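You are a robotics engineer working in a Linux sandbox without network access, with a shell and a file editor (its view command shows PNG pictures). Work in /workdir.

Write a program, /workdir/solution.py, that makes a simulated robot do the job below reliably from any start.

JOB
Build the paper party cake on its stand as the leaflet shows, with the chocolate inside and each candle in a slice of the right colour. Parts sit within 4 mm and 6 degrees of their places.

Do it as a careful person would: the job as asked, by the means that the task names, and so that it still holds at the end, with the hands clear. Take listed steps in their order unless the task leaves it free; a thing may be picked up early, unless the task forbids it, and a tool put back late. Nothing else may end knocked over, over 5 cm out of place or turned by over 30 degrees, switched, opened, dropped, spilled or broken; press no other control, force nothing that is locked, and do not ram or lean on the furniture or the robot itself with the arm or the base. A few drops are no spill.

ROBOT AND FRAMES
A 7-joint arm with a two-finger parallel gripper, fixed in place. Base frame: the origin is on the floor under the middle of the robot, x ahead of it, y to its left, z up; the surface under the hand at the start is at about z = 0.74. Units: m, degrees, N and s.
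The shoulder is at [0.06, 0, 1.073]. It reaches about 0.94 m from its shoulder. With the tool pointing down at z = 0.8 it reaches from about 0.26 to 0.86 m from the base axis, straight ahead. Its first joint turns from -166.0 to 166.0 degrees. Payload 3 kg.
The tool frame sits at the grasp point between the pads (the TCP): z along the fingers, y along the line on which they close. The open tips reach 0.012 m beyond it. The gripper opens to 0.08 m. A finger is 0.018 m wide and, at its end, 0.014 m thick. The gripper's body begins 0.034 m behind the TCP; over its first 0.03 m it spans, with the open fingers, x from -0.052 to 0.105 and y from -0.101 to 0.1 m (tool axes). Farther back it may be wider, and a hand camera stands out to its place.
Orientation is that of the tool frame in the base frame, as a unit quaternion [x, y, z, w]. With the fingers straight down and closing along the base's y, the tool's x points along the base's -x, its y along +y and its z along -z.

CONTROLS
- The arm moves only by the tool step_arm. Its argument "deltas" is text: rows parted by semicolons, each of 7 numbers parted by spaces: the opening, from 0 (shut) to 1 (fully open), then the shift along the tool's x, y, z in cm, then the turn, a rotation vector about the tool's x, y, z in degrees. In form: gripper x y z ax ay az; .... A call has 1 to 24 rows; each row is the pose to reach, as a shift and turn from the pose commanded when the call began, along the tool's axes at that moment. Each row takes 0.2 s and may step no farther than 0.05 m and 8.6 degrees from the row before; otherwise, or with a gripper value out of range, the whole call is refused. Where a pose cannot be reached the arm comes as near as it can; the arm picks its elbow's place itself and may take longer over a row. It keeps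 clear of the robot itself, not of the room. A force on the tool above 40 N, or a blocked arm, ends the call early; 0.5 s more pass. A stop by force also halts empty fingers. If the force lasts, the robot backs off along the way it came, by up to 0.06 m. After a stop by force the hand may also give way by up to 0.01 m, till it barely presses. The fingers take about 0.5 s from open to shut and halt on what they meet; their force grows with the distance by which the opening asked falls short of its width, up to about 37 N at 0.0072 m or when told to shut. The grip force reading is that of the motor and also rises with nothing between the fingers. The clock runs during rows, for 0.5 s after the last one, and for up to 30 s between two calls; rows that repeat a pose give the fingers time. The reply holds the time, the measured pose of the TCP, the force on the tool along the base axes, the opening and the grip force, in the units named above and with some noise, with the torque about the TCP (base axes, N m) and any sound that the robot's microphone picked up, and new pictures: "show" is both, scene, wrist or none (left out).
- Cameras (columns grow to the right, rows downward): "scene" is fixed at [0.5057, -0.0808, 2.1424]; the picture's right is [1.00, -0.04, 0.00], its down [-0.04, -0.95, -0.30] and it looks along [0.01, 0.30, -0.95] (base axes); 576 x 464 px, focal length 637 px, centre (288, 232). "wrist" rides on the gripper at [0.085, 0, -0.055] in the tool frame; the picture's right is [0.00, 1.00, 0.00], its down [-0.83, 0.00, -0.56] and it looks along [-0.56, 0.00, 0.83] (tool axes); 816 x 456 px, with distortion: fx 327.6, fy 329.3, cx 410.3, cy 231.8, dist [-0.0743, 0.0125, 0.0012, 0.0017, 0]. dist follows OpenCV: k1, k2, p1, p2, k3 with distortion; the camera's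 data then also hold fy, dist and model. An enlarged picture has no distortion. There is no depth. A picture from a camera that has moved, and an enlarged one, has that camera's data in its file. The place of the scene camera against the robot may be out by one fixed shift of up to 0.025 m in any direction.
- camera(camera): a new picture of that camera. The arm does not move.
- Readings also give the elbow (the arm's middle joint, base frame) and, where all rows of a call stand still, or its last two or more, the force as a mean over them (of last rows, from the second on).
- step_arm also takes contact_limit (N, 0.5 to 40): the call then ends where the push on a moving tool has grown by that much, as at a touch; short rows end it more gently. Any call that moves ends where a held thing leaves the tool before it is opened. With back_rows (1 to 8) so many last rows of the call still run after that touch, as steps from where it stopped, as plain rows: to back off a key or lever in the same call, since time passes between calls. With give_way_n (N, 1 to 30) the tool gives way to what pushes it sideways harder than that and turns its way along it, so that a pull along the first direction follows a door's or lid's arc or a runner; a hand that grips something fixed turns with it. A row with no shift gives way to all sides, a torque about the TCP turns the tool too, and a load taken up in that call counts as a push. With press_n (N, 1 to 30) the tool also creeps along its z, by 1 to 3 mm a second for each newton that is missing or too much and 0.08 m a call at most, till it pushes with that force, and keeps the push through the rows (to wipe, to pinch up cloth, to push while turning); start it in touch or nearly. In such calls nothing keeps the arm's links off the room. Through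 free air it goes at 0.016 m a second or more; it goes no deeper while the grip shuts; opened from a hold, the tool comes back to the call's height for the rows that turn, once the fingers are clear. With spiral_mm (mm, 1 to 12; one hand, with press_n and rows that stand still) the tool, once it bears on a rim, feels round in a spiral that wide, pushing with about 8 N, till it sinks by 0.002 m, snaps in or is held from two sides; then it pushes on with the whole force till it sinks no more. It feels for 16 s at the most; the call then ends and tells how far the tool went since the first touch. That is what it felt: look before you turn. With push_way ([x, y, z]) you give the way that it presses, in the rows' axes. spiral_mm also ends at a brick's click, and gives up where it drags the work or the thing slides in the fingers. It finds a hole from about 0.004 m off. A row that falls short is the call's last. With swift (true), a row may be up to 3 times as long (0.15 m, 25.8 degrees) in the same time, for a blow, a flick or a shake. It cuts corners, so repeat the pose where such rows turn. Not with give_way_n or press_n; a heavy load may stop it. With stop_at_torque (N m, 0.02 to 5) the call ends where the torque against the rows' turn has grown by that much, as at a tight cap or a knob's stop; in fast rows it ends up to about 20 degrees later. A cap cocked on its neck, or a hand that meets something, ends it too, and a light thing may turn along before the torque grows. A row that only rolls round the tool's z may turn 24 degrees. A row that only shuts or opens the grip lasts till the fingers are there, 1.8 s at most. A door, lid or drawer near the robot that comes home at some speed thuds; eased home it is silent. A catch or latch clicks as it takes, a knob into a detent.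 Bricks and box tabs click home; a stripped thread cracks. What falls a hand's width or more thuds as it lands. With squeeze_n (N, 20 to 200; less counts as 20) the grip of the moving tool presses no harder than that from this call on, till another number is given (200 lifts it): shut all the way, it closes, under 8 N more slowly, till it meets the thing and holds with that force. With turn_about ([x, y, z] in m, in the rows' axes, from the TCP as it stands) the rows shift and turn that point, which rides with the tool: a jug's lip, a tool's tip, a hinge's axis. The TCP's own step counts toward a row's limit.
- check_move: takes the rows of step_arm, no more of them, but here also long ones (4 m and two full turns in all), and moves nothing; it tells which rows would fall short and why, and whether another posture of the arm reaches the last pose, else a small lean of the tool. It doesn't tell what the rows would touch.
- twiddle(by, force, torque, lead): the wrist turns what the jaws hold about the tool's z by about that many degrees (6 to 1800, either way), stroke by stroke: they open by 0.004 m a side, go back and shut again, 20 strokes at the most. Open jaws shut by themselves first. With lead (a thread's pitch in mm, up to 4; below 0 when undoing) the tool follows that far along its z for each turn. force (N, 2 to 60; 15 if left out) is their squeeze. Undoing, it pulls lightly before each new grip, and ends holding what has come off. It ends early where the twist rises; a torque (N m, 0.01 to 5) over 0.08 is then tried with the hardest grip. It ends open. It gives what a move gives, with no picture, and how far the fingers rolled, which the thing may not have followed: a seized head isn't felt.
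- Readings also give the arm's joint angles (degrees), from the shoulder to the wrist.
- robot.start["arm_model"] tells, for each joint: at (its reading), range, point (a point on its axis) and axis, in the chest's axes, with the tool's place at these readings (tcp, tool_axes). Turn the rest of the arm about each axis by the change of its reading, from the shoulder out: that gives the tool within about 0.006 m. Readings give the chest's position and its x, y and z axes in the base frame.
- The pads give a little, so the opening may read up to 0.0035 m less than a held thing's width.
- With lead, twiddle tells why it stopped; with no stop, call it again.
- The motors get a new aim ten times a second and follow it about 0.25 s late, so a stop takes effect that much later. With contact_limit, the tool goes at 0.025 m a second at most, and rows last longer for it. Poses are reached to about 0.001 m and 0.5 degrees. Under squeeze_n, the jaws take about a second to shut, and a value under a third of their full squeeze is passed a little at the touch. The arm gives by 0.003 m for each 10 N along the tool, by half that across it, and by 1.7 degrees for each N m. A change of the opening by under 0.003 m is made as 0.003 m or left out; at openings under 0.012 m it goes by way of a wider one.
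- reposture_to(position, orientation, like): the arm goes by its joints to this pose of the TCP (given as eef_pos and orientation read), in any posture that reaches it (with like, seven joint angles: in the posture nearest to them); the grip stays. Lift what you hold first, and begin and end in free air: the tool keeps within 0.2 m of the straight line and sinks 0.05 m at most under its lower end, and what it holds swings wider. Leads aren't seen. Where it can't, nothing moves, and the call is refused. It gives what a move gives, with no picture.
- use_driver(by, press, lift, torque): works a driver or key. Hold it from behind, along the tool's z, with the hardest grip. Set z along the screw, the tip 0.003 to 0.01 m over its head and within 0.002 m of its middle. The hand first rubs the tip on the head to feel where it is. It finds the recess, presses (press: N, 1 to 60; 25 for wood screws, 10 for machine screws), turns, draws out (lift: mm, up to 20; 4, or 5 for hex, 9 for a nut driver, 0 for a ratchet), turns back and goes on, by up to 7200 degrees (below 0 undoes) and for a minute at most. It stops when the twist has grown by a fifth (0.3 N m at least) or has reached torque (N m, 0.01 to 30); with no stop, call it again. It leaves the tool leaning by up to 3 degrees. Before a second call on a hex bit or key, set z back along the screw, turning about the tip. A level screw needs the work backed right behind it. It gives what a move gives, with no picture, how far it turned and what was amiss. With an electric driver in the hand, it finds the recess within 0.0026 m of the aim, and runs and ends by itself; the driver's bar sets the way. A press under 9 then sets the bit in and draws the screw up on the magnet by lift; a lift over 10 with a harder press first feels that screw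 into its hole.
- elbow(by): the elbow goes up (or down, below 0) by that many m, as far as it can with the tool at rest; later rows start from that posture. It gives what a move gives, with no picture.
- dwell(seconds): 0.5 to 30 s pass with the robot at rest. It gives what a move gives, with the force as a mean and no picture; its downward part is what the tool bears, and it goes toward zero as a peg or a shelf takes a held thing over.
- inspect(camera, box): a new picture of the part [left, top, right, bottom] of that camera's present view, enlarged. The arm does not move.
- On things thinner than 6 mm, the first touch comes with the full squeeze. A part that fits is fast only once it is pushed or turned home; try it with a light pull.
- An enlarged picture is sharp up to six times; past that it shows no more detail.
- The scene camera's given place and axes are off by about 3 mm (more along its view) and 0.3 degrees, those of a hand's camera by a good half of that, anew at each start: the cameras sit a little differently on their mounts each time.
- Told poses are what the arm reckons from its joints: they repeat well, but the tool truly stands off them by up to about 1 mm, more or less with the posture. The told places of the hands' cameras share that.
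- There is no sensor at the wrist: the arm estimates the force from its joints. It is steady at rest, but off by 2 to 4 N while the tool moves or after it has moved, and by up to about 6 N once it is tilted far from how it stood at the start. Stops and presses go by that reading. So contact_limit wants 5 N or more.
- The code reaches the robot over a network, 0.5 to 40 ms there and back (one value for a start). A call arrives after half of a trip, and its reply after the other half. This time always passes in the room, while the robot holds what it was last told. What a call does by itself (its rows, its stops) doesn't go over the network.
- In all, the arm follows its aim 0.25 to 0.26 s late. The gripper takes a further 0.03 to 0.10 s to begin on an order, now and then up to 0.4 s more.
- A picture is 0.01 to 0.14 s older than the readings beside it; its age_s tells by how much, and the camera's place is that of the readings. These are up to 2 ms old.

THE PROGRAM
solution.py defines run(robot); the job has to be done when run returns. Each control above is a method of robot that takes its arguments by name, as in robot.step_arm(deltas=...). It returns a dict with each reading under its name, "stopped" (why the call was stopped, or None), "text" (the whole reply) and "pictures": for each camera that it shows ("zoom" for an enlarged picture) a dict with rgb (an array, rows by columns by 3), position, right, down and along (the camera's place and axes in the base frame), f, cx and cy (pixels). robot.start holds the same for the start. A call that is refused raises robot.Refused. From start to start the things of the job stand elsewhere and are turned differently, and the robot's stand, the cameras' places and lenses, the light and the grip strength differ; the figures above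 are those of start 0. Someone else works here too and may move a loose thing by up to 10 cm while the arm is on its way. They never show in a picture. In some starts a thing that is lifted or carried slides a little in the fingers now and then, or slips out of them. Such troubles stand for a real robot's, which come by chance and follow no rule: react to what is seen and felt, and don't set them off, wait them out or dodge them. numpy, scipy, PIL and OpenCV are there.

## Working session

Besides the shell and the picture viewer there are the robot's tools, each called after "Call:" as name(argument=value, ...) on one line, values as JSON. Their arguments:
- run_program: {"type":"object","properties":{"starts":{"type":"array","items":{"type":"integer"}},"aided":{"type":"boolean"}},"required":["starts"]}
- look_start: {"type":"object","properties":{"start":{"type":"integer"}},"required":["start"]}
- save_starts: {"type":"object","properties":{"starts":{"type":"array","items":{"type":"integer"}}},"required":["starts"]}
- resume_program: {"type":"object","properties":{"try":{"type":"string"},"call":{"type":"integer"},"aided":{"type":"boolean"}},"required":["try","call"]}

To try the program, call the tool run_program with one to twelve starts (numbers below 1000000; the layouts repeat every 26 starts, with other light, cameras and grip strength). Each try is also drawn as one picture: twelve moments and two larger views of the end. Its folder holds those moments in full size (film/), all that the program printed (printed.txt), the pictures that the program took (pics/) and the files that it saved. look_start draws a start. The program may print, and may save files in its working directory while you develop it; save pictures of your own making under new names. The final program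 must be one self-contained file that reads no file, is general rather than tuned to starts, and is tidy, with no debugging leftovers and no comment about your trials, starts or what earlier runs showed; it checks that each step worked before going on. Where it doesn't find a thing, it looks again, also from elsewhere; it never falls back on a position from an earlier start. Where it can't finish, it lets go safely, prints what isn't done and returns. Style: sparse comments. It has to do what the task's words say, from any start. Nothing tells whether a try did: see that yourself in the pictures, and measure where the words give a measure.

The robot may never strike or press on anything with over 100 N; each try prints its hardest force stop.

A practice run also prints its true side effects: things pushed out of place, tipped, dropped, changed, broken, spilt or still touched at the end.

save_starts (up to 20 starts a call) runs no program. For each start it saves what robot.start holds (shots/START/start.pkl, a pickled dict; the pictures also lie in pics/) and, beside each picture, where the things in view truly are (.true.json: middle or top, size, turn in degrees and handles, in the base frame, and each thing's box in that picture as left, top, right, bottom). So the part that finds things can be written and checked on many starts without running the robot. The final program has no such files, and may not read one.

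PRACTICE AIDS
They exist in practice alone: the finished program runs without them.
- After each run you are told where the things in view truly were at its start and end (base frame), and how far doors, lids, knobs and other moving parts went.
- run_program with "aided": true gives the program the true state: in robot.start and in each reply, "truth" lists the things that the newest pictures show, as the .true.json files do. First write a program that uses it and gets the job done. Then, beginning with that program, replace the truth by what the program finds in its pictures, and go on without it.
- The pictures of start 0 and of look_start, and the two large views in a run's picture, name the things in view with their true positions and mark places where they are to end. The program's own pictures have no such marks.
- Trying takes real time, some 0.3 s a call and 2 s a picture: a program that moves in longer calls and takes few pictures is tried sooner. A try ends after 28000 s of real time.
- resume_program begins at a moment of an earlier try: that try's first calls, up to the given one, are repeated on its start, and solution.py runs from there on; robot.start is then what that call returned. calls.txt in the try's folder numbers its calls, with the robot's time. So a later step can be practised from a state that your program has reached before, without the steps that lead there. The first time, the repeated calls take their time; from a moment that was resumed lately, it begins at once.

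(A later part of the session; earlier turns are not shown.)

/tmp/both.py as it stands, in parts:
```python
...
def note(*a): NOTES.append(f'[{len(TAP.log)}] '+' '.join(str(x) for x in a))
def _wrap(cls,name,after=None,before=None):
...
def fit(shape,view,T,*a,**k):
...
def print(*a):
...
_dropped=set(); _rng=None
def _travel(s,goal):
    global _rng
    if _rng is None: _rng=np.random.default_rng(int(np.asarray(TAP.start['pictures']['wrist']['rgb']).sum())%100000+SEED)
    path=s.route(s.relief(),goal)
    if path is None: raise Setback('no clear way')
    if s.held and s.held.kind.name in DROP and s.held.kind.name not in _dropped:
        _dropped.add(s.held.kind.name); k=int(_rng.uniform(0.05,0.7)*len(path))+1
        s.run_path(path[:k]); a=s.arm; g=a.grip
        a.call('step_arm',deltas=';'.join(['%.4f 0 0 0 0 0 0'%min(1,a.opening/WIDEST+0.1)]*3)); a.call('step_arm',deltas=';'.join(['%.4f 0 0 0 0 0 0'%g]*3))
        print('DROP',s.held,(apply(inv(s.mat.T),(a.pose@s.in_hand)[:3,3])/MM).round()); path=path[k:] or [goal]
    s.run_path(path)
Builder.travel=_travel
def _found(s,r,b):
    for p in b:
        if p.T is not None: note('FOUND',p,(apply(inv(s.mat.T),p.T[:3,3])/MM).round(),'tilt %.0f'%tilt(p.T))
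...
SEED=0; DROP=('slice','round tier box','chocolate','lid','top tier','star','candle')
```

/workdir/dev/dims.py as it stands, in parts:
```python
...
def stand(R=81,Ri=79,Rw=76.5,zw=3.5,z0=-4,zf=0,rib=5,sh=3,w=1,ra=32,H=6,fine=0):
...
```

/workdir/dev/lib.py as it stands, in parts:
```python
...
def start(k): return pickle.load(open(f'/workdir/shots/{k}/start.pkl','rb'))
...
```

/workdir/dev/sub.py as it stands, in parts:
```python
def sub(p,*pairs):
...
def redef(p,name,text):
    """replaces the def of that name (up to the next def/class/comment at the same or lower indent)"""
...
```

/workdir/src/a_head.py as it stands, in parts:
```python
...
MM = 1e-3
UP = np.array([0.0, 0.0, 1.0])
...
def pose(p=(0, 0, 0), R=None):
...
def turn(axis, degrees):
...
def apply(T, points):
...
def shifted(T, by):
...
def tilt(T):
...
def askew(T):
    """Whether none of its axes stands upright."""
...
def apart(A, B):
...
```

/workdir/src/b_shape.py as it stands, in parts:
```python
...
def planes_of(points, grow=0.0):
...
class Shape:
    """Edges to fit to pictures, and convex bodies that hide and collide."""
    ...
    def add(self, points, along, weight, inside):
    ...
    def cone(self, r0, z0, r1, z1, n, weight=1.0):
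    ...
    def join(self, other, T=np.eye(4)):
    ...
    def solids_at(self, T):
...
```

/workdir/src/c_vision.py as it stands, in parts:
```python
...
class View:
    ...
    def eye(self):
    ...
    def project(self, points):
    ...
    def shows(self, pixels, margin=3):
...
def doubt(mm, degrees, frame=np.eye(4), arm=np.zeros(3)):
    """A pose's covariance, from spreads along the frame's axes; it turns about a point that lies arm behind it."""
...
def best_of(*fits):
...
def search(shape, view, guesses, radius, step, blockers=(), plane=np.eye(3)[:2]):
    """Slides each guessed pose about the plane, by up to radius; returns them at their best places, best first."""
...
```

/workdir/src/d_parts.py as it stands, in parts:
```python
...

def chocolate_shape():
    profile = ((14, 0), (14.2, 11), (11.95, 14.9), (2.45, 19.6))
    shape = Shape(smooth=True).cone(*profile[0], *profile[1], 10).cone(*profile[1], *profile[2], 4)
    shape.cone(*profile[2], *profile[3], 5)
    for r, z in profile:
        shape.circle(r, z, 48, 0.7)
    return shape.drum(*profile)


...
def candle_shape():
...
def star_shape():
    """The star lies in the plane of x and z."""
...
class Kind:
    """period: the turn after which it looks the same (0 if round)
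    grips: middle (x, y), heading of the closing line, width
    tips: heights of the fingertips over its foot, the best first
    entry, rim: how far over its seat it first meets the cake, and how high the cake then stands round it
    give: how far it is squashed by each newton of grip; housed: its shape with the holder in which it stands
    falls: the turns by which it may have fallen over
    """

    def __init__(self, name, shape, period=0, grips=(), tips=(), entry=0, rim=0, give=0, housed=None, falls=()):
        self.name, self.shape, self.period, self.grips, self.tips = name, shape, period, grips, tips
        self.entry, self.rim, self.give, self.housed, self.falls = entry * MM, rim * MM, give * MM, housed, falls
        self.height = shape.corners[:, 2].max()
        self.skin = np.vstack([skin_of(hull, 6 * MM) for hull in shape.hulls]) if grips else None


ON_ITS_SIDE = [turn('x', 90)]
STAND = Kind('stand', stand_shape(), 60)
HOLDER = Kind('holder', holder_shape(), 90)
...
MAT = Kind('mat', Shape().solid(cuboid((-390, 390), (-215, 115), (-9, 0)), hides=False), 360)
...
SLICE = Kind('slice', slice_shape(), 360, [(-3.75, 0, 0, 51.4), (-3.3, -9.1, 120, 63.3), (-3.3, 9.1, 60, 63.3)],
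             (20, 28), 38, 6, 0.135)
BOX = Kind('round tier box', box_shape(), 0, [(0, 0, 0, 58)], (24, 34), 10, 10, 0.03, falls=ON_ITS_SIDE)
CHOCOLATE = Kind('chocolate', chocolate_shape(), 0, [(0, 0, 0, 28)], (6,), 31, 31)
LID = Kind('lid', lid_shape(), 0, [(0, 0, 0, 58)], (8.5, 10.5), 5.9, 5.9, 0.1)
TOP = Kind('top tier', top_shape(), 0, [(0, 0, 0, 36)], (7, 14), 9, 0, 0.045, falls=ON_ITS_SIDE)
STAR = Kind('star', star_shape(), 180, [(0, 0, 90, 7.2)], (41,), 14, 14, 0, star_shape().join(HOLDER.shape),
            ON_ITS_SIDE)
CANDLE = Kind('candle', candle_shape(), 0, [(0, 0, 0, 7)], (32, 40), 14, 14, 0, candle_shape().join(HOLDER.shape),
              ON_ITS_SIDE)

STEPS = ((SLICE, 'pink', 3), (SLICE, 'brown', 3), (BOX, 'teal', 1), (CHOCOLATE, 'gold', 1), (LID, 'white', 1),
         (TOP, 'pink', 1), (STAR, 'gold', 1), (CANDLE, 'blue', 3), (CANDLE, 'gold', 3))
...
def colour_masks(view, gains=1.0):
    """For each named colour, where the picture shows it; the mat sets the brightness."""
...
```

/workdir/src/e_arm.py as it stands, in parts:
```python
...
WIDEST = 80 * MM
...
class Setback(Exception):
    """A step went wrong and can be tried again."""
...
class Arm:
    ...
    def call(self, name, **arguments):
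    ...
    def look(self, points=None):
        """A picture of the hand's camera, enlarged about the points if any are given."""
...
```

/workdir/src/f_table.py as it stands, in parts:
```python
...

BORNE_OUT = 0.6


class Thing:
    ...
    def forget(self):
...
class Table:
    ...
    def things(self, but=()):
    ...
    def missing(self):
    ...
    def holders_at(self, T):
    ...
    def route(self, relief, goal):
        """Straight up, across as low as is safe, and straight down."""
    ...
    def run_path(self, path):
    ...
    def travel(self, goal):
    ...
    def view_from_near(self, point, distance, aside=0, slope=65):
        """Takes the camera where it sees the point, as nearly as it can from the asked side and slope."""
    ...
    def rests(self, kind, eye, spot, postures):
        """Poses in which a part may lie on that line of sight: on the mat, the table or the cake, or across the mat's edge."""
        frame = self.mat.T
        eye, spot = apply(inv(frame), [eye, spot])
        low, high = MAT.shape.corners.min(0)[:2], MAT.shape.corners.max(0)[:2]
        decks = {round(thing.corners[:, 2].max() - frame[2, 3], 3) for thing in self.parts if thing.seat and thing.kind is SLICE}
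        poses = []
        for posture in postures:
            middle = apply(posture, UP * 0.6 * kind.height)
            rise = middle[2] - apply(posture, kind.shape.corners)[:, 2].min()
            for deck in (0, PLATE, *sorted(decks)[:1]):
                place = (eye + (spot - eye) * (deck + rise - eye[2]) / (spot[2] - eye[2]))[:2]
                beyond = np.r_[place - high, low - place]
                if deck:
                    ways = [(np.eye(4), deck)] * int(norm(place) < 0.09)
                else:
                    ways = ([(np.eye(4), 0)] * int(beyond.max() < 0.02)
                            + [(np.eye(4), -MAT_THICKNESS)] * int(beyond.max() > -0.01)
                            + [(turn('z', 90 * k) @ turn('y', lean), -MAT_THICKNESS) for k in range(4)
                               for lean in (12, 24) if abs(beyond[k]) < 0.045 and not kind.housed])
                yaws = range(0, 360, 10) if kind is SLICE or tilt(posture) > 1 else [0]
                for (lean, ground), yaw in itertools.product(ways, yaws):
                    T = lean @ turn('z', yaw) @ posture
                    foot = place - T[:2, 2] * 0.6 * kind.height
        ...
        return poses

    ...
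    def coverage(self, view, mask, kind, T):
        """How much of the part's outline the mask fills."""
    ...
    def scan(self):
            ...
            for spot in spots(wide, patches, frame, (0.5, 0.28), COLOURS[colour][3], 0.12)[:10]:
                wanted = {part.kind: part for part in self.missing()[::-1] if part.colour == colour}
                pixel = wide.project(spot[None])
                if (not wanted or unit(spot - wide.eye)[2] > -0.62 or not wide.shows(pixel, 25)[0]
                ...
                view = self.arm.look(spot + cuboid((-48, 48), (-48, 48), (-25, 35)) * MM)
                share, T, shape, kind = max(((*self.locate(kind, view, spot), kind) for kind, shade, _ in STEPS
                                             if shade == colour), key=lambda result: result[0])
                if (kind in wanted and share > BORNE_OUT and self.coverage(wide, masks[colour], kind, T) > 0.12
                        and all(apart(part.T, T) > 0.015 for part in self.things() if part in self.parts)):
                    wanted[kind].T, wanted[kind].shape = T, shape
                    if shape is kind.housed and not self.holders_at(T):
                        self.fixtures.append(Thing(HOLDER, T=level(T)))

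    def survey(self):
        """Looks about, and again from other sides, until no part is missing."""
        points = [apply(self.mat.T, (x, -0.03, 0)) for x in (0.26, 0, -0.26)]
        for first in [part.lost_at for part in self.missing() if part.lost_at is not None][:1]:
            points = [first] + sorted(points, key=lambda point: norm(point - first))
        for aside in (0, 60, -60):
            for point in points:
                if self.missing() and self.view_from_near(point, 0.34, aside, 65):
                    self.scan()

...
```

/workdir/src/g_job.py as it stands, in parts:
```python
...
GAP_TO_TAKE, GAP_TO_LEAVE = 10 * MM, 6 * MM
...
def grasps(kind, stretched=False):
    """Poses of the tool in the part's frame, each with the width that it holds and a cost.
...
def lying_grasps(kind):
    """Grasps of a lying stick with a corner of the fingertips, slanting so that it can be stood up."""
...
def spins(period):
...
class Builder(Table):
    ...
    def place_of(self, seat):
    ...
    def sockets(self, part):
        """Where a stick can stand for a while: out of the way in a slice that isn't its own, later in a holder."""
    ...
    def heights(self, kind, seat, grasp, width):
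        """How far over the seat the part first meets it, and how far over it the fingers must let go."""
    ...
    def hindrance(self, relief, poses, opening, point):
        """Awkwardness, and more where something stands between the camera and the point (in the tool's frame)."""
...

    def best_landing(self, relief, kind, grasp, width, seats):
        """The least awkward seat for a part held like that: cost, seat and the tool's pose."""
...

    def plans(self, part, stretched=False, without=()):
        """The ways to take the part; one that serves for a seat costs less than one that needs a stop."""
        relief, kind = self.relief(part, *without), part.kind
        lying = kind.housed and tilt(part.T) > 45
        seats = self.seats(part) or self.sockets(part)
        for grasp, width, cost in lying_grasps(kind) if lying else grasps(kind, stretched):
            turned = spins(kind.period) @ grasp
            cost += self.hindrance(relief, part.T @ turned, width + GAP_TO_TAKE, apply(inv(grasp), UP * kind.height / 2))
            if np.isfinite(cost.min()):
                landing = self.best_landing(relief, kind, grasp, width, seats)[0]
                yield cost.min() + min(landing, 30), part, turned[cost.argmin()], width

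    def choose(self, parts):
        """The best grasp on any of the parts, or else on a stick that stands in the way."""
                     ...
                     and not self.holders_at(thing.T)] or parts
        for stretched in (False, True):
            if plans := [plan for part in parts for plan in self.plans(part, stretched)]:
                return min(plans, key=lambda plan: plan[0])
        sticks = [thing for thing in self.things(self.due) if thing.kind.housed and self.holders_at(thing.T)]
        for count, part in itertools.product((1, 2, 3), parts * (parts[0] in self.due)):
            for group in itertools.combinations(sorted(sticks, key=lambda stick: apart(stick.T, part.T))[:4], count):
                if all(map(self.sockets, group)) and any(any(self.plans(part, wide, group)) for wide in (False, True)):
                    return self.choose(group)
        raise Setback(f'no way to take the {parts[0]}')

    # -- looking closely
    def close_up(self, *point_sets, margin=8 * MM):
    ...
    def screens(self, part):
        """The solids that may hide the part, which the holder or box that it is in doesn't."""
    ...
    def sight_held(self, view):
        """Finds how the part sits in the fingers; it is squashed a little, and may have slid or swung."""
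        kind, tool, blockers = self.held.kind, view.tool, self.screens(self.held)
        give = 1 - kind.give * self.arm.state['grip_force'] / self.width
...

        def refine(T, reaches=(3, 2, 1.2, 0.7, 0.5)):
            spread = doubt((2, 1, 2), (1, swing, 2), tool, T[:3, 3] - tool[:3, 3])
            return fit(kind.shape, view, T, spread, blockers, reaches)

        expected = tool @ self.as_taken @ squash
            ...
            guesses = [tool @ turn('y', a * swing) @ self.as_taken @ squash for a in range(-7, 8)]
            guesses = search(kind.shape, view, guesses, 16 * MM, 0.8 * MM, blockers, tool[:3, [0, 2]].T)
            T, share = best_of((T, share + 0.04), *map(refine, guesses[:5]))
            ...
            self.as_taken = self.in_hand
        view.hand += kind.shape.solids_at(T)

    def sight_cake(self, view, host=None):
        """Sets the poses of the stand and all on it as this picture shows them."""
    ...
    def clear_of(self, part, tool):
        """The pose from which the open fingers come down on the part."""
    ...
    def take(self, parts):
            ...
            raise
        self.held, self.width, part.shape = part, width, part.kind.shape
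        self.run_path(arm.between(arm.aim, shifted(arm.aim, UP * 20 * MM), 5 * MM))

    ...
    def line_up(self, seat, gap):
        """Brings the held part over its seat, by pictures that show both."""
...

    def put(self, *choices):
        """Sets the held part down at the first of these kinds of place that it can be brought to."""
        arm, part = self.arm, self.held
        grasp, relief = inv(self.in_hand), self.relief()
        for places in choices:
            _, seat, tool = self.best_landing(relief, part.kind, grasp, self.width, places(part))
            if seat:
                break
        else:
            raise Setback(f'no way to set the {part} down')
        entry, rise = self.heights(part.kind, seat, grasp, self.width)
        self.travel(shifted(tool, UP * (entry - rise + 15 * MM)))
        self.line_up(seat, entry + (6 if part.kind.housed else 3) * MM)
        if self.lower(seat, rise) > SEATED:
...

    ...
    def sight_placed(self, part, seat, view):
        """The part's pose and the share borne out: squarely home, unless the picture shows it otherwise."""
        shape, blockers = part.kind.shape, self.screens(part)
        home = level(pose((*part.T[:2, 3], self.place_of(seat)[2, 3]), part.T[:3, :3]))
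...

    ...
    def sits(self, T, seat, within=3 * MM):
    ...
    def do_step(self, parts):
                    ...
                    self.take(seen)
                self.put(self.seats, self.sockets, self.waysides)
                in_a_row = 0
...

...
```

View /tmp/a.png

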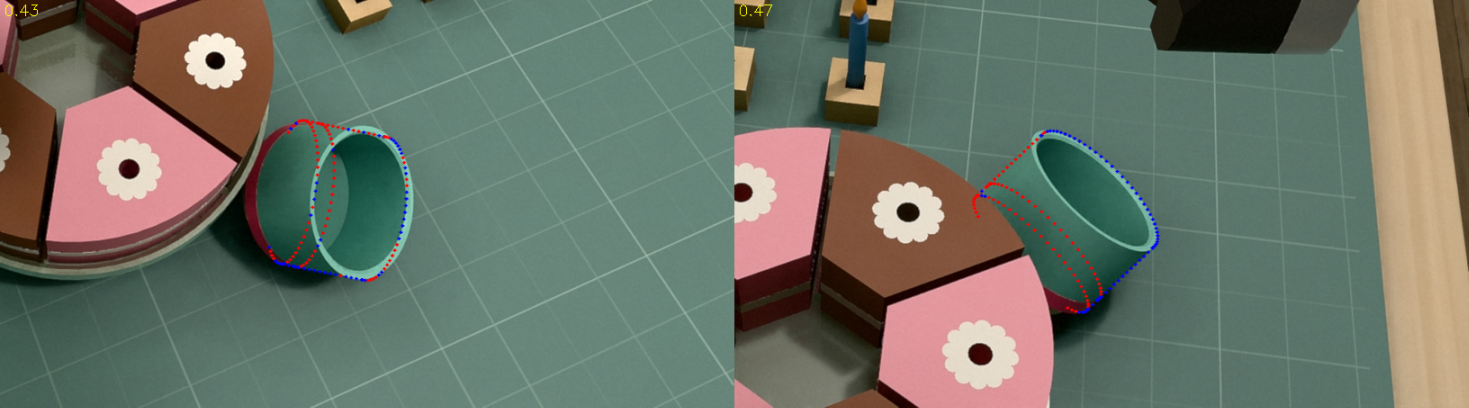

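```bash
cd /workdir && export OMP_NUM_THREADS=1 && cat > /tmp/e8.py <<'EOF'
exec(open('/workdir/dev/sub.py').read())
sub('d_parts.py',
('''def chocolate_shape():
    profile = ((14, 0), (14.2, 11), (11.95, 14.9), (2.45, 19.6))
    shape = Shape(smooth=True).cone(*profile[0], *profile[1], 10).cone(*profile[1], *profile[2], 4)
    shape.cone(*profile[2], *profile[3], 5)
    for r, z in profile:
''','''def chocolate_shape(upturned=False):
    profile = [(r, 19.6 - z if upturned else z) for r, z in ((14, 0), (14.2, 11), (11.95, 14.9), (2.45, 19.6))]
    shape = Shape(smooth=True)
    for low, high, n in zip(profile, profile[1:], (10, 4, 5)):
        shape.cone(*low, *high, n)
    for r, z in profile:
'''),
('''    falls: the turns by which it may have fallen over
    """

    def __init__(self, name, shape, period=0, grips=(), tips=(), entry=0, rim=0, give=0, housed=None, falls=()):
        self.name, self.shape, self.period, self.grips, self.tips = name, shape, period, grips, tips
        self.entry, self.rim, self.give, self.housed, self.falls = entry * MM, rim * MM, give * MM, housed, falls
''','''    """

    def __init__(self, name, shape, period=0, grips=(), tips=(), entry=0, rim=0, give=0, housed=None):
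        self.name, self.shape, self.period, self.grips, self.tips = name, shape, period, grips, tips
        self.entry, self.rim, self.give, self.housed = entry * MM, rim * MM, give * MM, housed
'''),
("ON_ITS_SIDE = [turn('x', 90)]\n",""),
("10, 10, 0.03, falls=ON_ITS_SIDE)","10, 10, 0.03)"),
("9, 0, 0.045, falls=ON_ITS_SIDE)","9, 0, 0.045)"),
("star_shape().join(HOLDER.shape),\n            ON_ITS_SIDE)","star_shape().join(HOLDER.shape))"),
("candle_shape().join(HOLDER.shape),\n              ON_ITS_SIDE)\n","""candle_shape().join(HOLDER.shape))


def tilts(*degrees):
    return [turn('x', a) for a in degrees]


# how a part may look after a fall; the chocolate may go in either way up
FALLEN = {SLICE: [(SLICE.shape, [turn('y', a) @ turn('z', b) for a in (25, 90) for b in (0, 120, -120)])],
          BOX: [(BOX.shape, tilts(30, 58, 90))], LID: [(LID.shape, tilts(20, 40, 60))], TOP: [(TOP.shape, tilts(30, 60, 90))],
          CHOCOLATE: [(CHOCOLATE.shape, tilts(30, 60, 90)), (chocolate_shape(upturned=True), tilts(0, 26, 57))],
          STAR: [(STAR.shape, tilts(75, 90, 105))], CANDLE: [(CANDLE.shape, tilts(60, 75, 90, 105))]}
"""))
redef('f_table.py','locate','''
    def sunk(self, kind, T):
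        """How deep the part would lie in the mat."""
        points = apply(inv(self.mat.T) @ T, kind.shape.corners)
        return np.clip(-(points @ MAT_PLANES[:, :3].T + MAT_PLANES[:, 3]).max(1), 0, None).max()

    def locate(self, part, view, spot):
        """The share borne out, pose and shape of the best fit there: standing, or else fallen."""
        kind, blockers = part.kind, self.blockers()
        near = [planes for thing in self.things() if norm(thing.T[:3, 3] - spot) < 0.15 for planes in thing.solids]
        best = (0.0, None, None)
        for shape, postures in [(kind.housed or kind.shape, [np.eye(4)])] + FALLEN[kind] * (part.lost_at is not None):
            if best[0] > 0.75 or not (guesses := self.rests(kind, view.eye, spot, postures)):
                continue
            for T in search(shape, view, guesses, 0.03, 1.5 * MM, near)[:4 + len(postures)]:
                spread = doubt((3, 3, 3), (6, 6, 6)) if askew(T) or tilt(T) > 4 else doubt((3, 3, 1), (1.5, 1.5, 6))
                T, share = fit(shape, view, T, spread, blockers, (4, 3, 2, 2, 1.2, 0.7, 0.5))
                share -= 0.04 * max(self.sunk(kind, T) / MM - 2, 0)
                known = any(apart(other.T, T) < 0.015 for other in self.things(self.fixtures))
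                if not known and view.shows(view.project(apply(T, kind.shape.corners))).mean() > 0.6:
                    best = max(best, (share, T, shape), key=lambda result: result[0])
        return best
''')
sub('f_table.py',
('''BORNE_OUT = 0.6
''','''BORNE_OUT = 0.6
MAT_PLANES = planes_of(MAT.shape.corners * (1, 1, 9))
'''),
("for yaw in","for yaw in") if 0 else ("yaws = range(0, 360, 10) if","yaws = range(0, 360, 12) if"),
('''                wanted = {part.kind: part for part in self.missing()[::-1] if part.colour == colour}
''','''                wanted = {part.kind: part for part in self.missing()[::-1] if part.colour == colour}.values()
'''),
('''                share, T, shape, kind = max(((*self.locate(kind, view, spot), kind) for kind, shade, _ in STEPS
                                             if shade == colour), key=lambda result: result[0])
                if (kind in wanted and share > BORNE_OUT and self.coverage(wide, masks[colour], kind, T) > 0.12
                        and all(apart(part.T, T) > 0.015 for part in self.things() if part in self.parts)):
                    wanted[kind].T, wanted[kind].shape = T, shape
                    if shape is kind.housed and not self.holders_at(T):
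''','''                share, T, shape, part = max(((*self.locate(part, view, spot), part) for part in wanted),
                                            key=lambda result: result[0])
                if share > BORNE_OUT and self.coverage(wide, masks[colour], part.kind, T) > 0.12:
                    part.T, part.shape = T, shape
                    if shape is part.kind.housed and not self.holders_at(T):
'''),
('''        points = [apply(self.mat.T, (x, -0.03, 0)) for x in (0.26, 0, -0.26)]
        for first in [part.lost_at for part in self.missing() if part.lost_at is not None][:1]:
            points = [first] + sorted(points, key=lambda point: norm(point - first))
        for aside in (0, 60, -60):
            for point in points:
                if self.missing() and self.view_from_near(point, 0.34, aside, 65):
''','''        views = [(apply(self.mat.T, (x, -0.03, 0)), 0.34) for x in (0.26, 0, -0.26)]
        for first in [part.lost_at for part in self.missing() if part.lost_at is not None][:1]:
            views = [(first, 0.25)] + sorted(views, key=lambda view: norm(view[0] - first))
        for aside in (0, 60, -60):
            for point, distance in views:
                if self.missing() and self.view_from_near(point, distance, aside, 65):
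'''))
redef('g_job.py','best_landing','''
    def landings(self, relief, kind, grasp, width, seats):
        """The ways to set down a part held like that, the least awkward first: cost, seat and the tool's pose."""
        found = []
        for seat in seats:
            rise = self.heights(kind, seat, grasp, width)[1]
            poses = shifted(self.place_of(seat), UP * rise) @ spins(seat.period) @ grasp
            costs = self.hindrance(relief, poses, width + GAP_TO_LEAVE, apply(inv(grasp), UP * (kind.rim + 3 * MM)))
            found += [(cost, seat, tool) for cost, tool in zip(costs, poses) if np.isfinite(cost)]
        return sorted(found, key=lambda landing: landing[0])
''')
redef('g_job.py','plans','''
    def plans(self, part, stretched=False, without=()):
        """The ways to take the part; one that serves for a seat costs less than one that needs a stop."""
        relief, kind = self.relief(part, *without), part.kind
        lying = kind.housed and tilt(part.T) > 45
        seats = self.seats(part) or self.sockets(part)
        for grasp, width, cost in lying_grasps(kind) if lying else grasps(kind, stretched):
            turned = spins(kind.period) @ grasp
            costs = cost + self.hindrance(relief, part.T @ turned, width + GAP_TO_TAKE, apply(inv(grasp), UP * kind.height / 2))
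            if np.isfinite(costs.min()):
                landing = min([30] + [cost for cost, _, _ in self.landings(relief, kind, grasp, width, seats)])
                yield costs.min() + landing, part, turned[costs.argmin()], width
''')
sub('g_job.py',
('''        for stretched in (False, True):
            if plans := [plan for part in parts for plan in self.plans(part, stretched)]:
                return min(plans, key=lambda plan: plan[0])
''','''        for stretched in (False, True):
            plans = sorted((plan for part in parts for plan in self.plans(part, stretched)), key=lambda plan: plan[0])
            for cost, part, grasp, width in plans[:12]:
                if self.route(self.relief(), self.clear_of(part, part.T @ grasp)):
                    return cost, part, grasp, width
'''),
('''        raise Setback(f'no way to take the {parts[0]}')
''','''        for part in parts:
            part.forget()
        raise Setback(f'no way to take the {parts[0]}')
'''),
('''        self.held, self.width, part.shape = part, width, part.kind.shape
''','''        self.held, self.width = part, width
        if part.kind.housed:
            part.shape = part.kind.shape
'''),
("            return fit(kind.shape, view, T, spread, blockers, reaches)\n","            return fit(shape, view, T, spread, blockers, reaches)\n"),
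("        kind, tool, blockers = self.held.kind, view.tool,","        kind, shape, tool, blockers = self.held.kind, self.held.shape, view.tool,"),
("guesses = search(kind.shape, view, guesses, 16 * MM","guesses = search(shape, view, guesses, 16 * MM"),
("view.hand += kind.shape.solids_at(T)","view.hand += shape.solids_at(T)"),
('''    def put(self, *choices):
        """Sets the held part down at the first of these kinds of place that it can be brought to."""
        arm, part = self.arm, self.held
        grasp, relief = inv(self.in_hand), self.relief()
        for places in choices:
            _, seat, tool = self.best_landing(relief, part.kind, grasp, self.width, places(part))
            if seat:
                break
        else:
            raise Setback(f'no way to set the {part} down')
        entry, rise = self.heights(part.kind, seat, grasp, self.width)
        self.travel(shifted(tool, UP * (entry - rise + 15 * MM)))
        self.line_up(''','''    def carry(self):
        """Takes the held part over its seat, or else over a place from which it can be taken anew."""
        part, grasp, relief = self.held, inv(self.in_hand), self.relief()
        for places in (self.seats, self.sockets, self.waysides):
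            for _, seat, tool in self.landings(relief, part.kind, grasp, self.width, places(part))[:12]:
                entry, rise = self.heights(part.kind, seat, grasp, self.width)
                if path := self.route(relief, shifted(tool, UP * (entry - rise + 15 * MM))):
                    self.run_path(path)
                    return seat, entry, rise
        raise Setback(f'no way to set the {part} down')

    def put(self):
        arm, part = self.arm, self.held
        seat, entry, rise = self.carry()
        self.line_up('''),
("self.put(self.seats, self.sockets, self.waysides)","self.put()"),
("part.kind.shape, self.screens(part)","part.shape, self.screens(part)"),
)
redef('g_job.py','check','''
    def check_inside(self, part, seat):
        """Looks into the box for the chocolate's colour."""
        for aside in (0, 90):
            if self.view_from_near(self.place_of(seat)[:3, 3], 0.18, aside, 85):
                view = self.arm.look(self.stand.corners)
                if self.coverage(view, colour_masks(view, self.gains)[part.colour], BOX, seat.host.T) > 0.03:
                    part.T, part.seat = self.place_of(seat), seat
                    return
        part.forget()
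        raise Setback(f'the {part} is not in the box')

    def check(self, part, seat):
        """Sees whether the part sits where it was put, and looks again from elsewhere if it doesn't seem to."""
        final = seat in self.seats(part)
        if final and part.kind is CHOCOLATE:
            return self.check_inside(part, seat)
        best = (part.T, 0.0)
        for view_point in (None, (0.18, 0, 65), (0.18, 90, 50)):
            if view_point is None or self.view_from_near(part.T[:3, 3], *view_point):
                view = self.close_up(part.corners, margin=15 * MM)
                self.sight_cake(view)
                T, share = best = best_of(best, self.sight_placed(part, seat, view))
                if share > 0.55 and (not final or self.sits(T, seat)):
                    break
        if best[1] < 0.5:
            part.forget()
            raise Setback(f'the {part} is not where it was put')
        part.T = best[0]
        if final:
            if not self.sits(part.T, seat):
                raise Setback(f'the {part} sits badly')
            part.seat = seat
''')
s=open('/workdir/dev/drops.py').read()
a=s.index('def _travel'); b=s.index('def _found')
s=s[:a]+'''_carry=Builder.carry; _rp=Builder.run_path; _in=[0]
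def _c(s):
    _in[0]=1
    try: return _carry(s)
    finally: _in[0]=0
def _run_path(s,path):
    global _rng
    if _rng is None: _rng=np.random.default_rng(int(np.asarray(TAP.start['pictures']['wrist']['rgb']).sum())%100000+SEED)
    if _in[0] and s.held.kind.name in DROP and s.held.kind.name not in _dropped:
        _dropped.add(s.held.kind.name); k=int(_rng.uniform(0.05,0.7)*len(path))+1
        _rp(s,path[:k]); a=s.arm; g=a.grip
        a.call('step_arm',deltas=';'.join(['%.4f 0 0 0 0 0 0'%min(1,a.opening/WIDEST+0.1)]*3)); a.call('step_arm',deltas=';'.join(['%.4f 0 0 0 0 0 0'%g]*3))
        print('DROP',s.held,(apply(inv(s.mat.T),(a.pose@s.in_hand)[:3,3])/MM).round()); path=path[k:] or path[-1:]
    _rp(s,path)
Builder.carry=_c; Builder.run_path=_run_path
'''+s[b:]
open('/workdir/dev/drops.py','w').write(s)
s=open('/tmp/plan.py').read()
s=s.replace("c2,seat,tool=b.best_landing(rel,p.kind,g,w,places(p))","c2,seat,tool=(b.landings(rel,p.kind,g,w,places(p))+[(0,None,None)])[0]").replace("p=todo[0]; p.seat","p=todo[0]; p.T=np.eye(4); p.seat")
open('/tmp/plan.py','w').write(s)
EOF
python3 /tmp/e8.py; cat >> dev/job_run.py <<'EOF'
_wrap(Table,'coverage',lambda s,r,b,v,m,k,T: note(' coverage',k.name,'%.2f'%r))
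EOF
cat dev/job_run.py dev/drops.py > /tmp/both.py; ./build.sh /tmp/both.py; python3 /tmp/plan.py 0 21
```

```text
1666 solution.py
0 ch12/0p-40 ca8/3p-30 ca10/9p10 ca8/4p-30 7s
21 sl11/1p10 sl50/0p60>mat st0/0p0>sock to9/0p60 ca7/2p-30 ca10/9p10 ca8/4p-30 ca12/11p-10 8s
```

Call:
run_program(starts=[2,3,6,7])

```text
start 2: the program ran to its end; ended at 727 s after 525 calls; force stops 0; side effects: none; picture: runs/032_start2/film.png
truly, at the start (base frame, m): cake slice box middle [0.011, 0.718, 0.759], turned -150.0 degrees; paper candle middle [0.425, 0.605, 0.782], turned 0.0 degrees; cake slice box middle [0.04, 0.524, 0.768], turned 0.0 degrees; paper candle middle [0.47, 0.605, 0.782], turned 0.0 degrees; cake slice box middle [-0.059, 0.407, 0.768], turned -31.0 degrees; paper candle middle [0.47, 0.55, 0.782], turned 0.0 degrees; cake slice box middle [0.13, 0.524, 0.768], turned 0.0 degrees; paper candle middle [0.515, 0.605, 0.782], turned 0.0 degrees; cake slice box middle [0.062, 0.411, 0.768], turned -71.0 degrees; paper candle middle [0.425, 0.55, 0.782], turned 0.0 degrees; cake slice box middle [0.04, 0.609, 0.768], turned 0.0 degrees; paper candle middle [0.515, 0.55, 0.782], turned 0.0 degrees; round tier box middle [0.424, 0.396, 0.771], turned 117.0 degrees; foil-wrapped chocolate middle [0.614, 0.621, 0.758], turned -174.0 degrees; round tier lid middle [0.681, 0.454, 0.758], turned 20.0 degrees; small top tier middle [0.602, 0.377, 0.761], turned 142.0 degrees
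truly, at the end (base frame, m): cake slice box middle [0.325, 0.575, 0.804], turned 122.0 degrees; paper candle middle [0.425, 0.605, 0.782], turned 0.0 degrees; cake slice box middle [0.28, 0.602, 0.804], turned 180.0 degrees; paper candle middle [0.47, 0.605, 0.782], turned 0.0 degrees; cake slice box middle [0.236, 0.574, 0.804], turned -120.0 degrees; paper candle middle [0.47, 0.55, 0.782], turned 0.0 degrees; cake slice box middle [0.325, 0.524, 0.804], turned 60.0 degrees; paper candle middle [0.515, 0.605, 0.782], turned 0.0 degrees; cake slice box middle [0.28, 0.5, 0.804], turned 0.0 degrees; paper candle middle [0.425, 0.55, 0.782], turned 0.0 degrees; cake slice box middle [0.235, 0.524, 0.804], turned -60.0 degrees; paper candle middle [0.515, 0.55, 0.782], turned 0.0 degrees; round tier box middle [0.28, 0.549, 0.839], turned -111.0 degrees; round tier lid middle [0.277, 0.574, 0.848], turned -49.0 degrees; small top tier middle [0.215, 0.454, 0.766], turned -36.0 degrees; star topper middle [0.595, 0.54, 0.783], turned 0.0 degrees
[57] DROP pink slice [-198.  140.   61.]
[58] Trying again: the part slipped out of the fingers.
[214] DROP teal round tier box [ 71. -77.  86.]
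[215] Trying again: the part slipped out of the fingers.
[254] Trying again: no way to take the gold chocolate.
[269] DROP gold chocolate [334.  69.  72.]
[270] Trying again: the part slipped out of the fingers.
[333] DROP white lid [ 79. -20. 111.]
[334] Trying again: the part slipped out of the fingers.
[348] Trying again: the white lid has to be taken another way.
[398] DROP pink top tier [ 322. -174.   52.]
[399] Trying again: the part slipped out of the fingers.
[429] Trying again: the part slipped out of the fingers.
[441] Trying again: the move was stopped (fell short).
[448] Trying again: the pink top tier has to be taken another way.
[477] Trying again: the pink top tier did not go home.
[512] Trying again: the part slipped out of the fingers.
[525] Trying again: the pink top tier has to be taken another way.
[525] Stopped: the pink top tier has to be taken another way.
calls 525 cpu 44 clock 727.2

start 3: the program ran to its end; ended at 384 s after 283 calls; force stops 0; side effects: none; picture: runs/032_start3/film.png
truly, at the start (base frame, m): cake slice box middle [0.416, 0.586, 0.768], turned -45.0 degrees; paper candle middle [0.622, 0.375, 0.782], turned -45.0 degrees; cake slice box middle [0.26, 0.448, 0.768], turned 152.0 degrees; paper candle middle [0.654, 0.343, 0.782], turned -45.0 degrees; cake slice box middle [0.216, 0.739, 0.766], turned -29.0 degrees; paper candle middle [0.615, 0.304, 0.782], turned -45.0 degrees; cake slice box middle [0.322, 0.332, 0.768], turned 41.0 degrees; paper candle middle [0.686, 0.311, 0.782], turned -45.0 degrees; cake slice box middle [0.188, 0.541, 0.768], turned -147.0 degrees; paper candle middle [0.583, 0.336, 0.782], turned -45.0 degrees; cake slice box middle [0.255, 0.623, 0.768],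 turned -153.0 degrees; paper candle middle [0.647, 0.272, 0.782], turned -45.0 degrees; round tier box middle [0.673, 0.43, 0.767], turned 61.0 degrees; foil-wrapped chocolate middle [0.742, 0.255, 0.758], turned -45.0 degrees; round tier lid middle [0.578, 0.098, 0.761], turned -61.0 degrees; small top tier middle [0.596, 0.21, 0.761], turned -51.0 degrees
truly, at the end (base frame, m): cake slice box middle [0.468, 0.487, 0.804], turned -165.0 degrees; paper candle middle [0.622, 0.375, 0.782], turned -45.0 degrees; cake slice box middle [0.432, 0.452, 0.804], turned -105.0 degrees; paper candle middle [0.654, 0.343, 0.782], turned -45.0 degrees; cake slice box middle [0.53, 0.425, 0.804], turned 75.0 degrees; paper candle middle [0.615, 0.304, 0.782], turned -45.0 degrees; cake slice box middle [0.494, 0.389, 0.804], turned 15.0 degrees; paper candle middle [0.686, 0.311, 0.782], turned -47.0 degrees; cake slice box middle [0.445, 0.403, 0.804], turned -45.0 degrees; paper candle middle [0.583, 0.336, 0.782], turned -45.0 degrees; cake slice box middle [0.517, 0.474, 0.804], turned 135.0 degrees; paper candle middle [0.647, 0.272, 0.782], turned -45.0 degrees; round tier box middle [0.481, 0.438, 0.835], turned 107.0 degrees; foil-wrapped chocolate middle [0.662, 0.291, 0.762], turned -62.0 degrees; round tier lid middle [0.578, 0.098, 0.761], turned -61.0 degrees; small top tier middle [0.596, 0.21, 0.761], turned -51.0 degrees
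[56] DROP pink slice [-117.   45.   65.]
[57] Trying again: the part slipped out of the fingers.
[210] DROP teal round tier box [142. 123.  79.]
[211] Trying again: the part slipped out of the fingers.
[257] DROP gold chocolate [237.  42.  92.]
[258] Trying again: the part slipped out of the fingers.
[268] Trying again: no way to take the gold chocolate.
[271] Trying again: no way to take the gold chocolate.
[274] Trying again: no way to take the gold chocolate.
[277] Trying again: no way to take the gold chocolate.
[280] Trying again: no way to take the gold chocolate.
[283] Trying again: no way to take the gold chocolate.
[283] Stopped: no way to take the gold chocolate.
calls 283 cpu 41 clock 383.6

start 6: the program ran to its end; ended at 654 s after 471 calls; force stops 0; side effects: none; picture: runs/032_start6/film.png
truly, at the start (base frame, m): cake slice box middle [0.491, 0.58, 0.759], turned -35.0 degrees; paper candle middle [0.728, 0.198, 0.782], turned -45.0 degrees; cake slice box middle [0.399, 0.413, 0.768], turned -45.0 degrees; paper candle middle [0.76, 0.166, 0.782], turned -45.0 degrees; cake slice box middle [0.294, 0.435, 0.768], turned 129.0 degrees; paper candle middle [0.721, 0.127, 0.782], turned -45.0 degrees; cake slice box middle [0.524, 0.055, 0.768], turned 160.0 degrees; paper candle middle [0.792, 0.134, 0.782], turned -45.0 degrees; cake slice box middle [0.362, 0.238, 0.768], turned -23.0 degrees; paper candle middle [0.689, 0.159, 0.782], turned -45.0 degrees; cake slice box middle [0.43, 0.497, 0.768], turned 67.0 degrees; paper candle middle [0.753, 0.095, 0.782], turned -45.0 degrees; round tier box middle [0.669, 0.091, 0.771], turned -144.0 degrees; foil-wrapped chocolate middle [0.911, 0.058, 0.758], turned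 -8.0 degrees; round tier lid middle [0.654, -0.011, 0.761], turned 63.0 degrees; small top tier middle [0.834, -0.018, 0.761], turned 152.0 degrees
truly, at the end (base frame, m): cake slice box middle [0.575, 0.311, 0.804], turned -165.0 degrees; paper candle middle [0.728, 0.198, 0.782], turned -45.0 degrees; cake slice box middle [0.623, 0.298, 0.804], turned 134.0 degrees; paper candle middle [0.76, 0.166, 0.782], turned -45.0 degrees; cake slice box middle [0.636, 0.249, 0.804], turned 75.0 degrees; paper candle middle [0.721, 0.127, 0.782], turned -45.0 degrees; cake slice box middle [0.538, 0.275, 0.804], turned -105.0 degrees; paper candle middle [0.792, 0.134, 0.782], turned -45.0 degrees; cake slice box middle [0.551, 0.226, 0.804], turned -45.0 degrees; paper candle middle [0.689, 0.159, 0.782], turned -45.0 degrees; cake slice box middle [0.6, 0.212, 0.804], turned 15.0 degrees; paper candle middle [0.753, 0.095, 0.782], turned -45.0 degrees; round tier box middle [0.587, 0.262, 0.835], turned -37.0 degrees; round tier lid middle [0.587, 0.262, 0.863], turned 89.0 degrees; small top tier middle [0.587, 0.262, 0.878], turned -66.0 degrees; star topper middle [0.801, 0.089, 0.753], turned -63.0 degrees
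[55] DROP pink slice [-164.   87.   70.]
[56] Trying again: the part slipped out of the fingers.
[220] DROP teal round tier box [127. -46.  84.]
[221] Trying again: the part slipped out of the fingers.
[273] DROP gold chocolate [323.  72.  70.]
[274] Trying again: the part slipped out of the fingers.
[288] Trying again: no way to take the gold chocolate.
[330] DROP white lid [ 216. -132.   96.]
[331] Trying again: the part slipped out of the fingers.
[385] DROP pink top tier [311. -19.  84.]
[386] Trying again: the part slipped out of the fingers.
[432] Trying again: the gold star is not where it was.
[448] DROP gold star [264. -10.  69.]
[449] Trying again: the part slipped out of the fingers.
[459] Trying again: no way to take the gold star.
[462] Trying again: no way to take the gold star.
[465] Trying again: no way to take the gold star.
[468] Trying again: no way to take the gold star.
[471] Trying again: no way to take the gold star.
[471] Stopped: no way to take the gold star.
calls 471 cpu 50 clock 653.5

start 7: the program ran to its end; ended at 988 s after 721 calls; force stops 0; side effects: none; picture: runs/032_start7/film.png
truly, at the start (base frame, m): cake slice box middle [0.487, 0.445, 0.768], turned -45.0 degrees; paper candle middle [0.693, 0.233, 0.782], turned -45.0 degrees; cake slice box middle [0.268, 0.437, 0.768], turned 84.0 degrees; paper candle middle [0.725, 0.202, 0.782], turned -45.0 degrees; cake slice box middle [0.333, 0.524, 0.768], turned 175.0 degrees; paper candle middle [0.686, 0.163, 0.782], turned -45.0 degrees; cake slice box middle [0.427, 0.384, 0.768], turned -45.0 degrees; paper candle middle [0.757, 0.17, 0.782], turned -45.0 degrees; cake slice box middle [0.238, 0.34, 0.768], turned 135.0 degrees; paper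 candle middle [0.654, 0.194, 0.782], turned -45.0 degrees; cake slice box middle [0.524, 0.589, 0.759], turned -11.0 degrees; paper candle middle [0.718, 0.131, 0.782], turned -45.0 degrees; round tier box middle [0.384, 0.248, 0.771], turned 56.0 degrees; foil-wrapped chocolate middle [0.826, 0.119, 0.758], turned -164.0 degrees; round tier lid middle [0.733, -0.006, 0.761], turned -129.0 degrees; small top tier middle [0.645, -0.059, 0.761], turned -78.0 degrees
truly, at the end (base frame, m): cake slice box middle [0.516, 0.261, 0.804], turned -45.0 degrees; paper candle middle [0.693, 0.233, 0.782], turned -45.0 degrees; cake slice box middle [0.565, 0.248, 0.804], turned 15.0 degrees; paper candle middle [0.725, 0.202, 0.782], turned -45.0 degrees; paper candle middle [0.686, 0.163, 0.782], turned -44.0 degrees; cake slice box middle [0.503, 0.31, 0.804], turned -105.0 degrees; paper candle middle [0.757, 0.17, 0.782], turned -45.0 degrees; cake slice box middle [0.6, 0.284, 0.804], turned 75.0 degrees; paper candle middle [0.654, 0.197, 0.782], turned -47.0 degrees; paper candle middle [0.718, 0.131, 0.782], turned -45.0 degrees; star topper middle [0.685, 0.15, 0.774], turned 138.0 degrees; cake stand middle [0.552, 0.297, 0.77], turned -45.0 degrees; cake project board middle [0.516, 0.262, 0.751], turned -45.0 degrees; cake leaflet middle [0.778, 0.44, 0.873], turned -36.0 degrees
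[53] DROP pink slice [-317.    9.   52.]
[54] Trying again: the part slipped out of the fingers.
[212] DROP teal round tier box [ -68. -121.   83.]
[213] Trying again: the part slipped out of the fingers.
[246] Trying again: no way to take the gold chocolate.
[261] DROP gold chocolate [259.  55.  81.]
[262] Trying again: the part slipped out of the fingers.
[307] DROP white lid [342. -86.  51.]
[308] Trying again: the part slipped out of the fingers.
[352] DROP pink top tier [122. -72. 107.]
[353] Trying again: the part slipped out of the fingers.
[395] DROP gold star [158.  -5. 104.]
[396] Trying again: the part slipped out of the fingers.
[453] Trying again: the gold star was not found.
[508] Trying again: the gold star was not found.
[556] Trying again: the gold star was not found.
[608] Trying again: the gold star was not found.
[664] Trying again: the gold star was not found.
[721] Trying again: the gold star was not found.
[721] Stopped: the gold star was not found.
calls 721 cpu 138 clock 986.9
```

```bash
cd /workdir && ls && wc -l src/*.py && cat build.sh && ls dev && ls -d */ | head -50
```

```text
build.sh
dev
pics
runs
shots
solution.py
src
start0
   93 src/a_head.py
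  100 src/b_shape.py
  194 src/c_vision.py
  175 src/d_parts.py
  232 src/e_arm.py
  305 src/f_table.py
  487 src/g_job.py
 1586 total
#!/bin/sh
cd /workdir; cat src/*.py "$@" > solution.py; python3 -m py_compile solution.py; rm -rf __pycache__; wc -l solution.py
base.py
calls.py
dims.py
drops.py
job_run.py
lib.py
mont.py
n.sh
old_explore.py
ortho.py
replay.py
show.py
sub.py
survey_run.py
watch.py
dev/
pics/
runs/
shots/
src/
start0/
```

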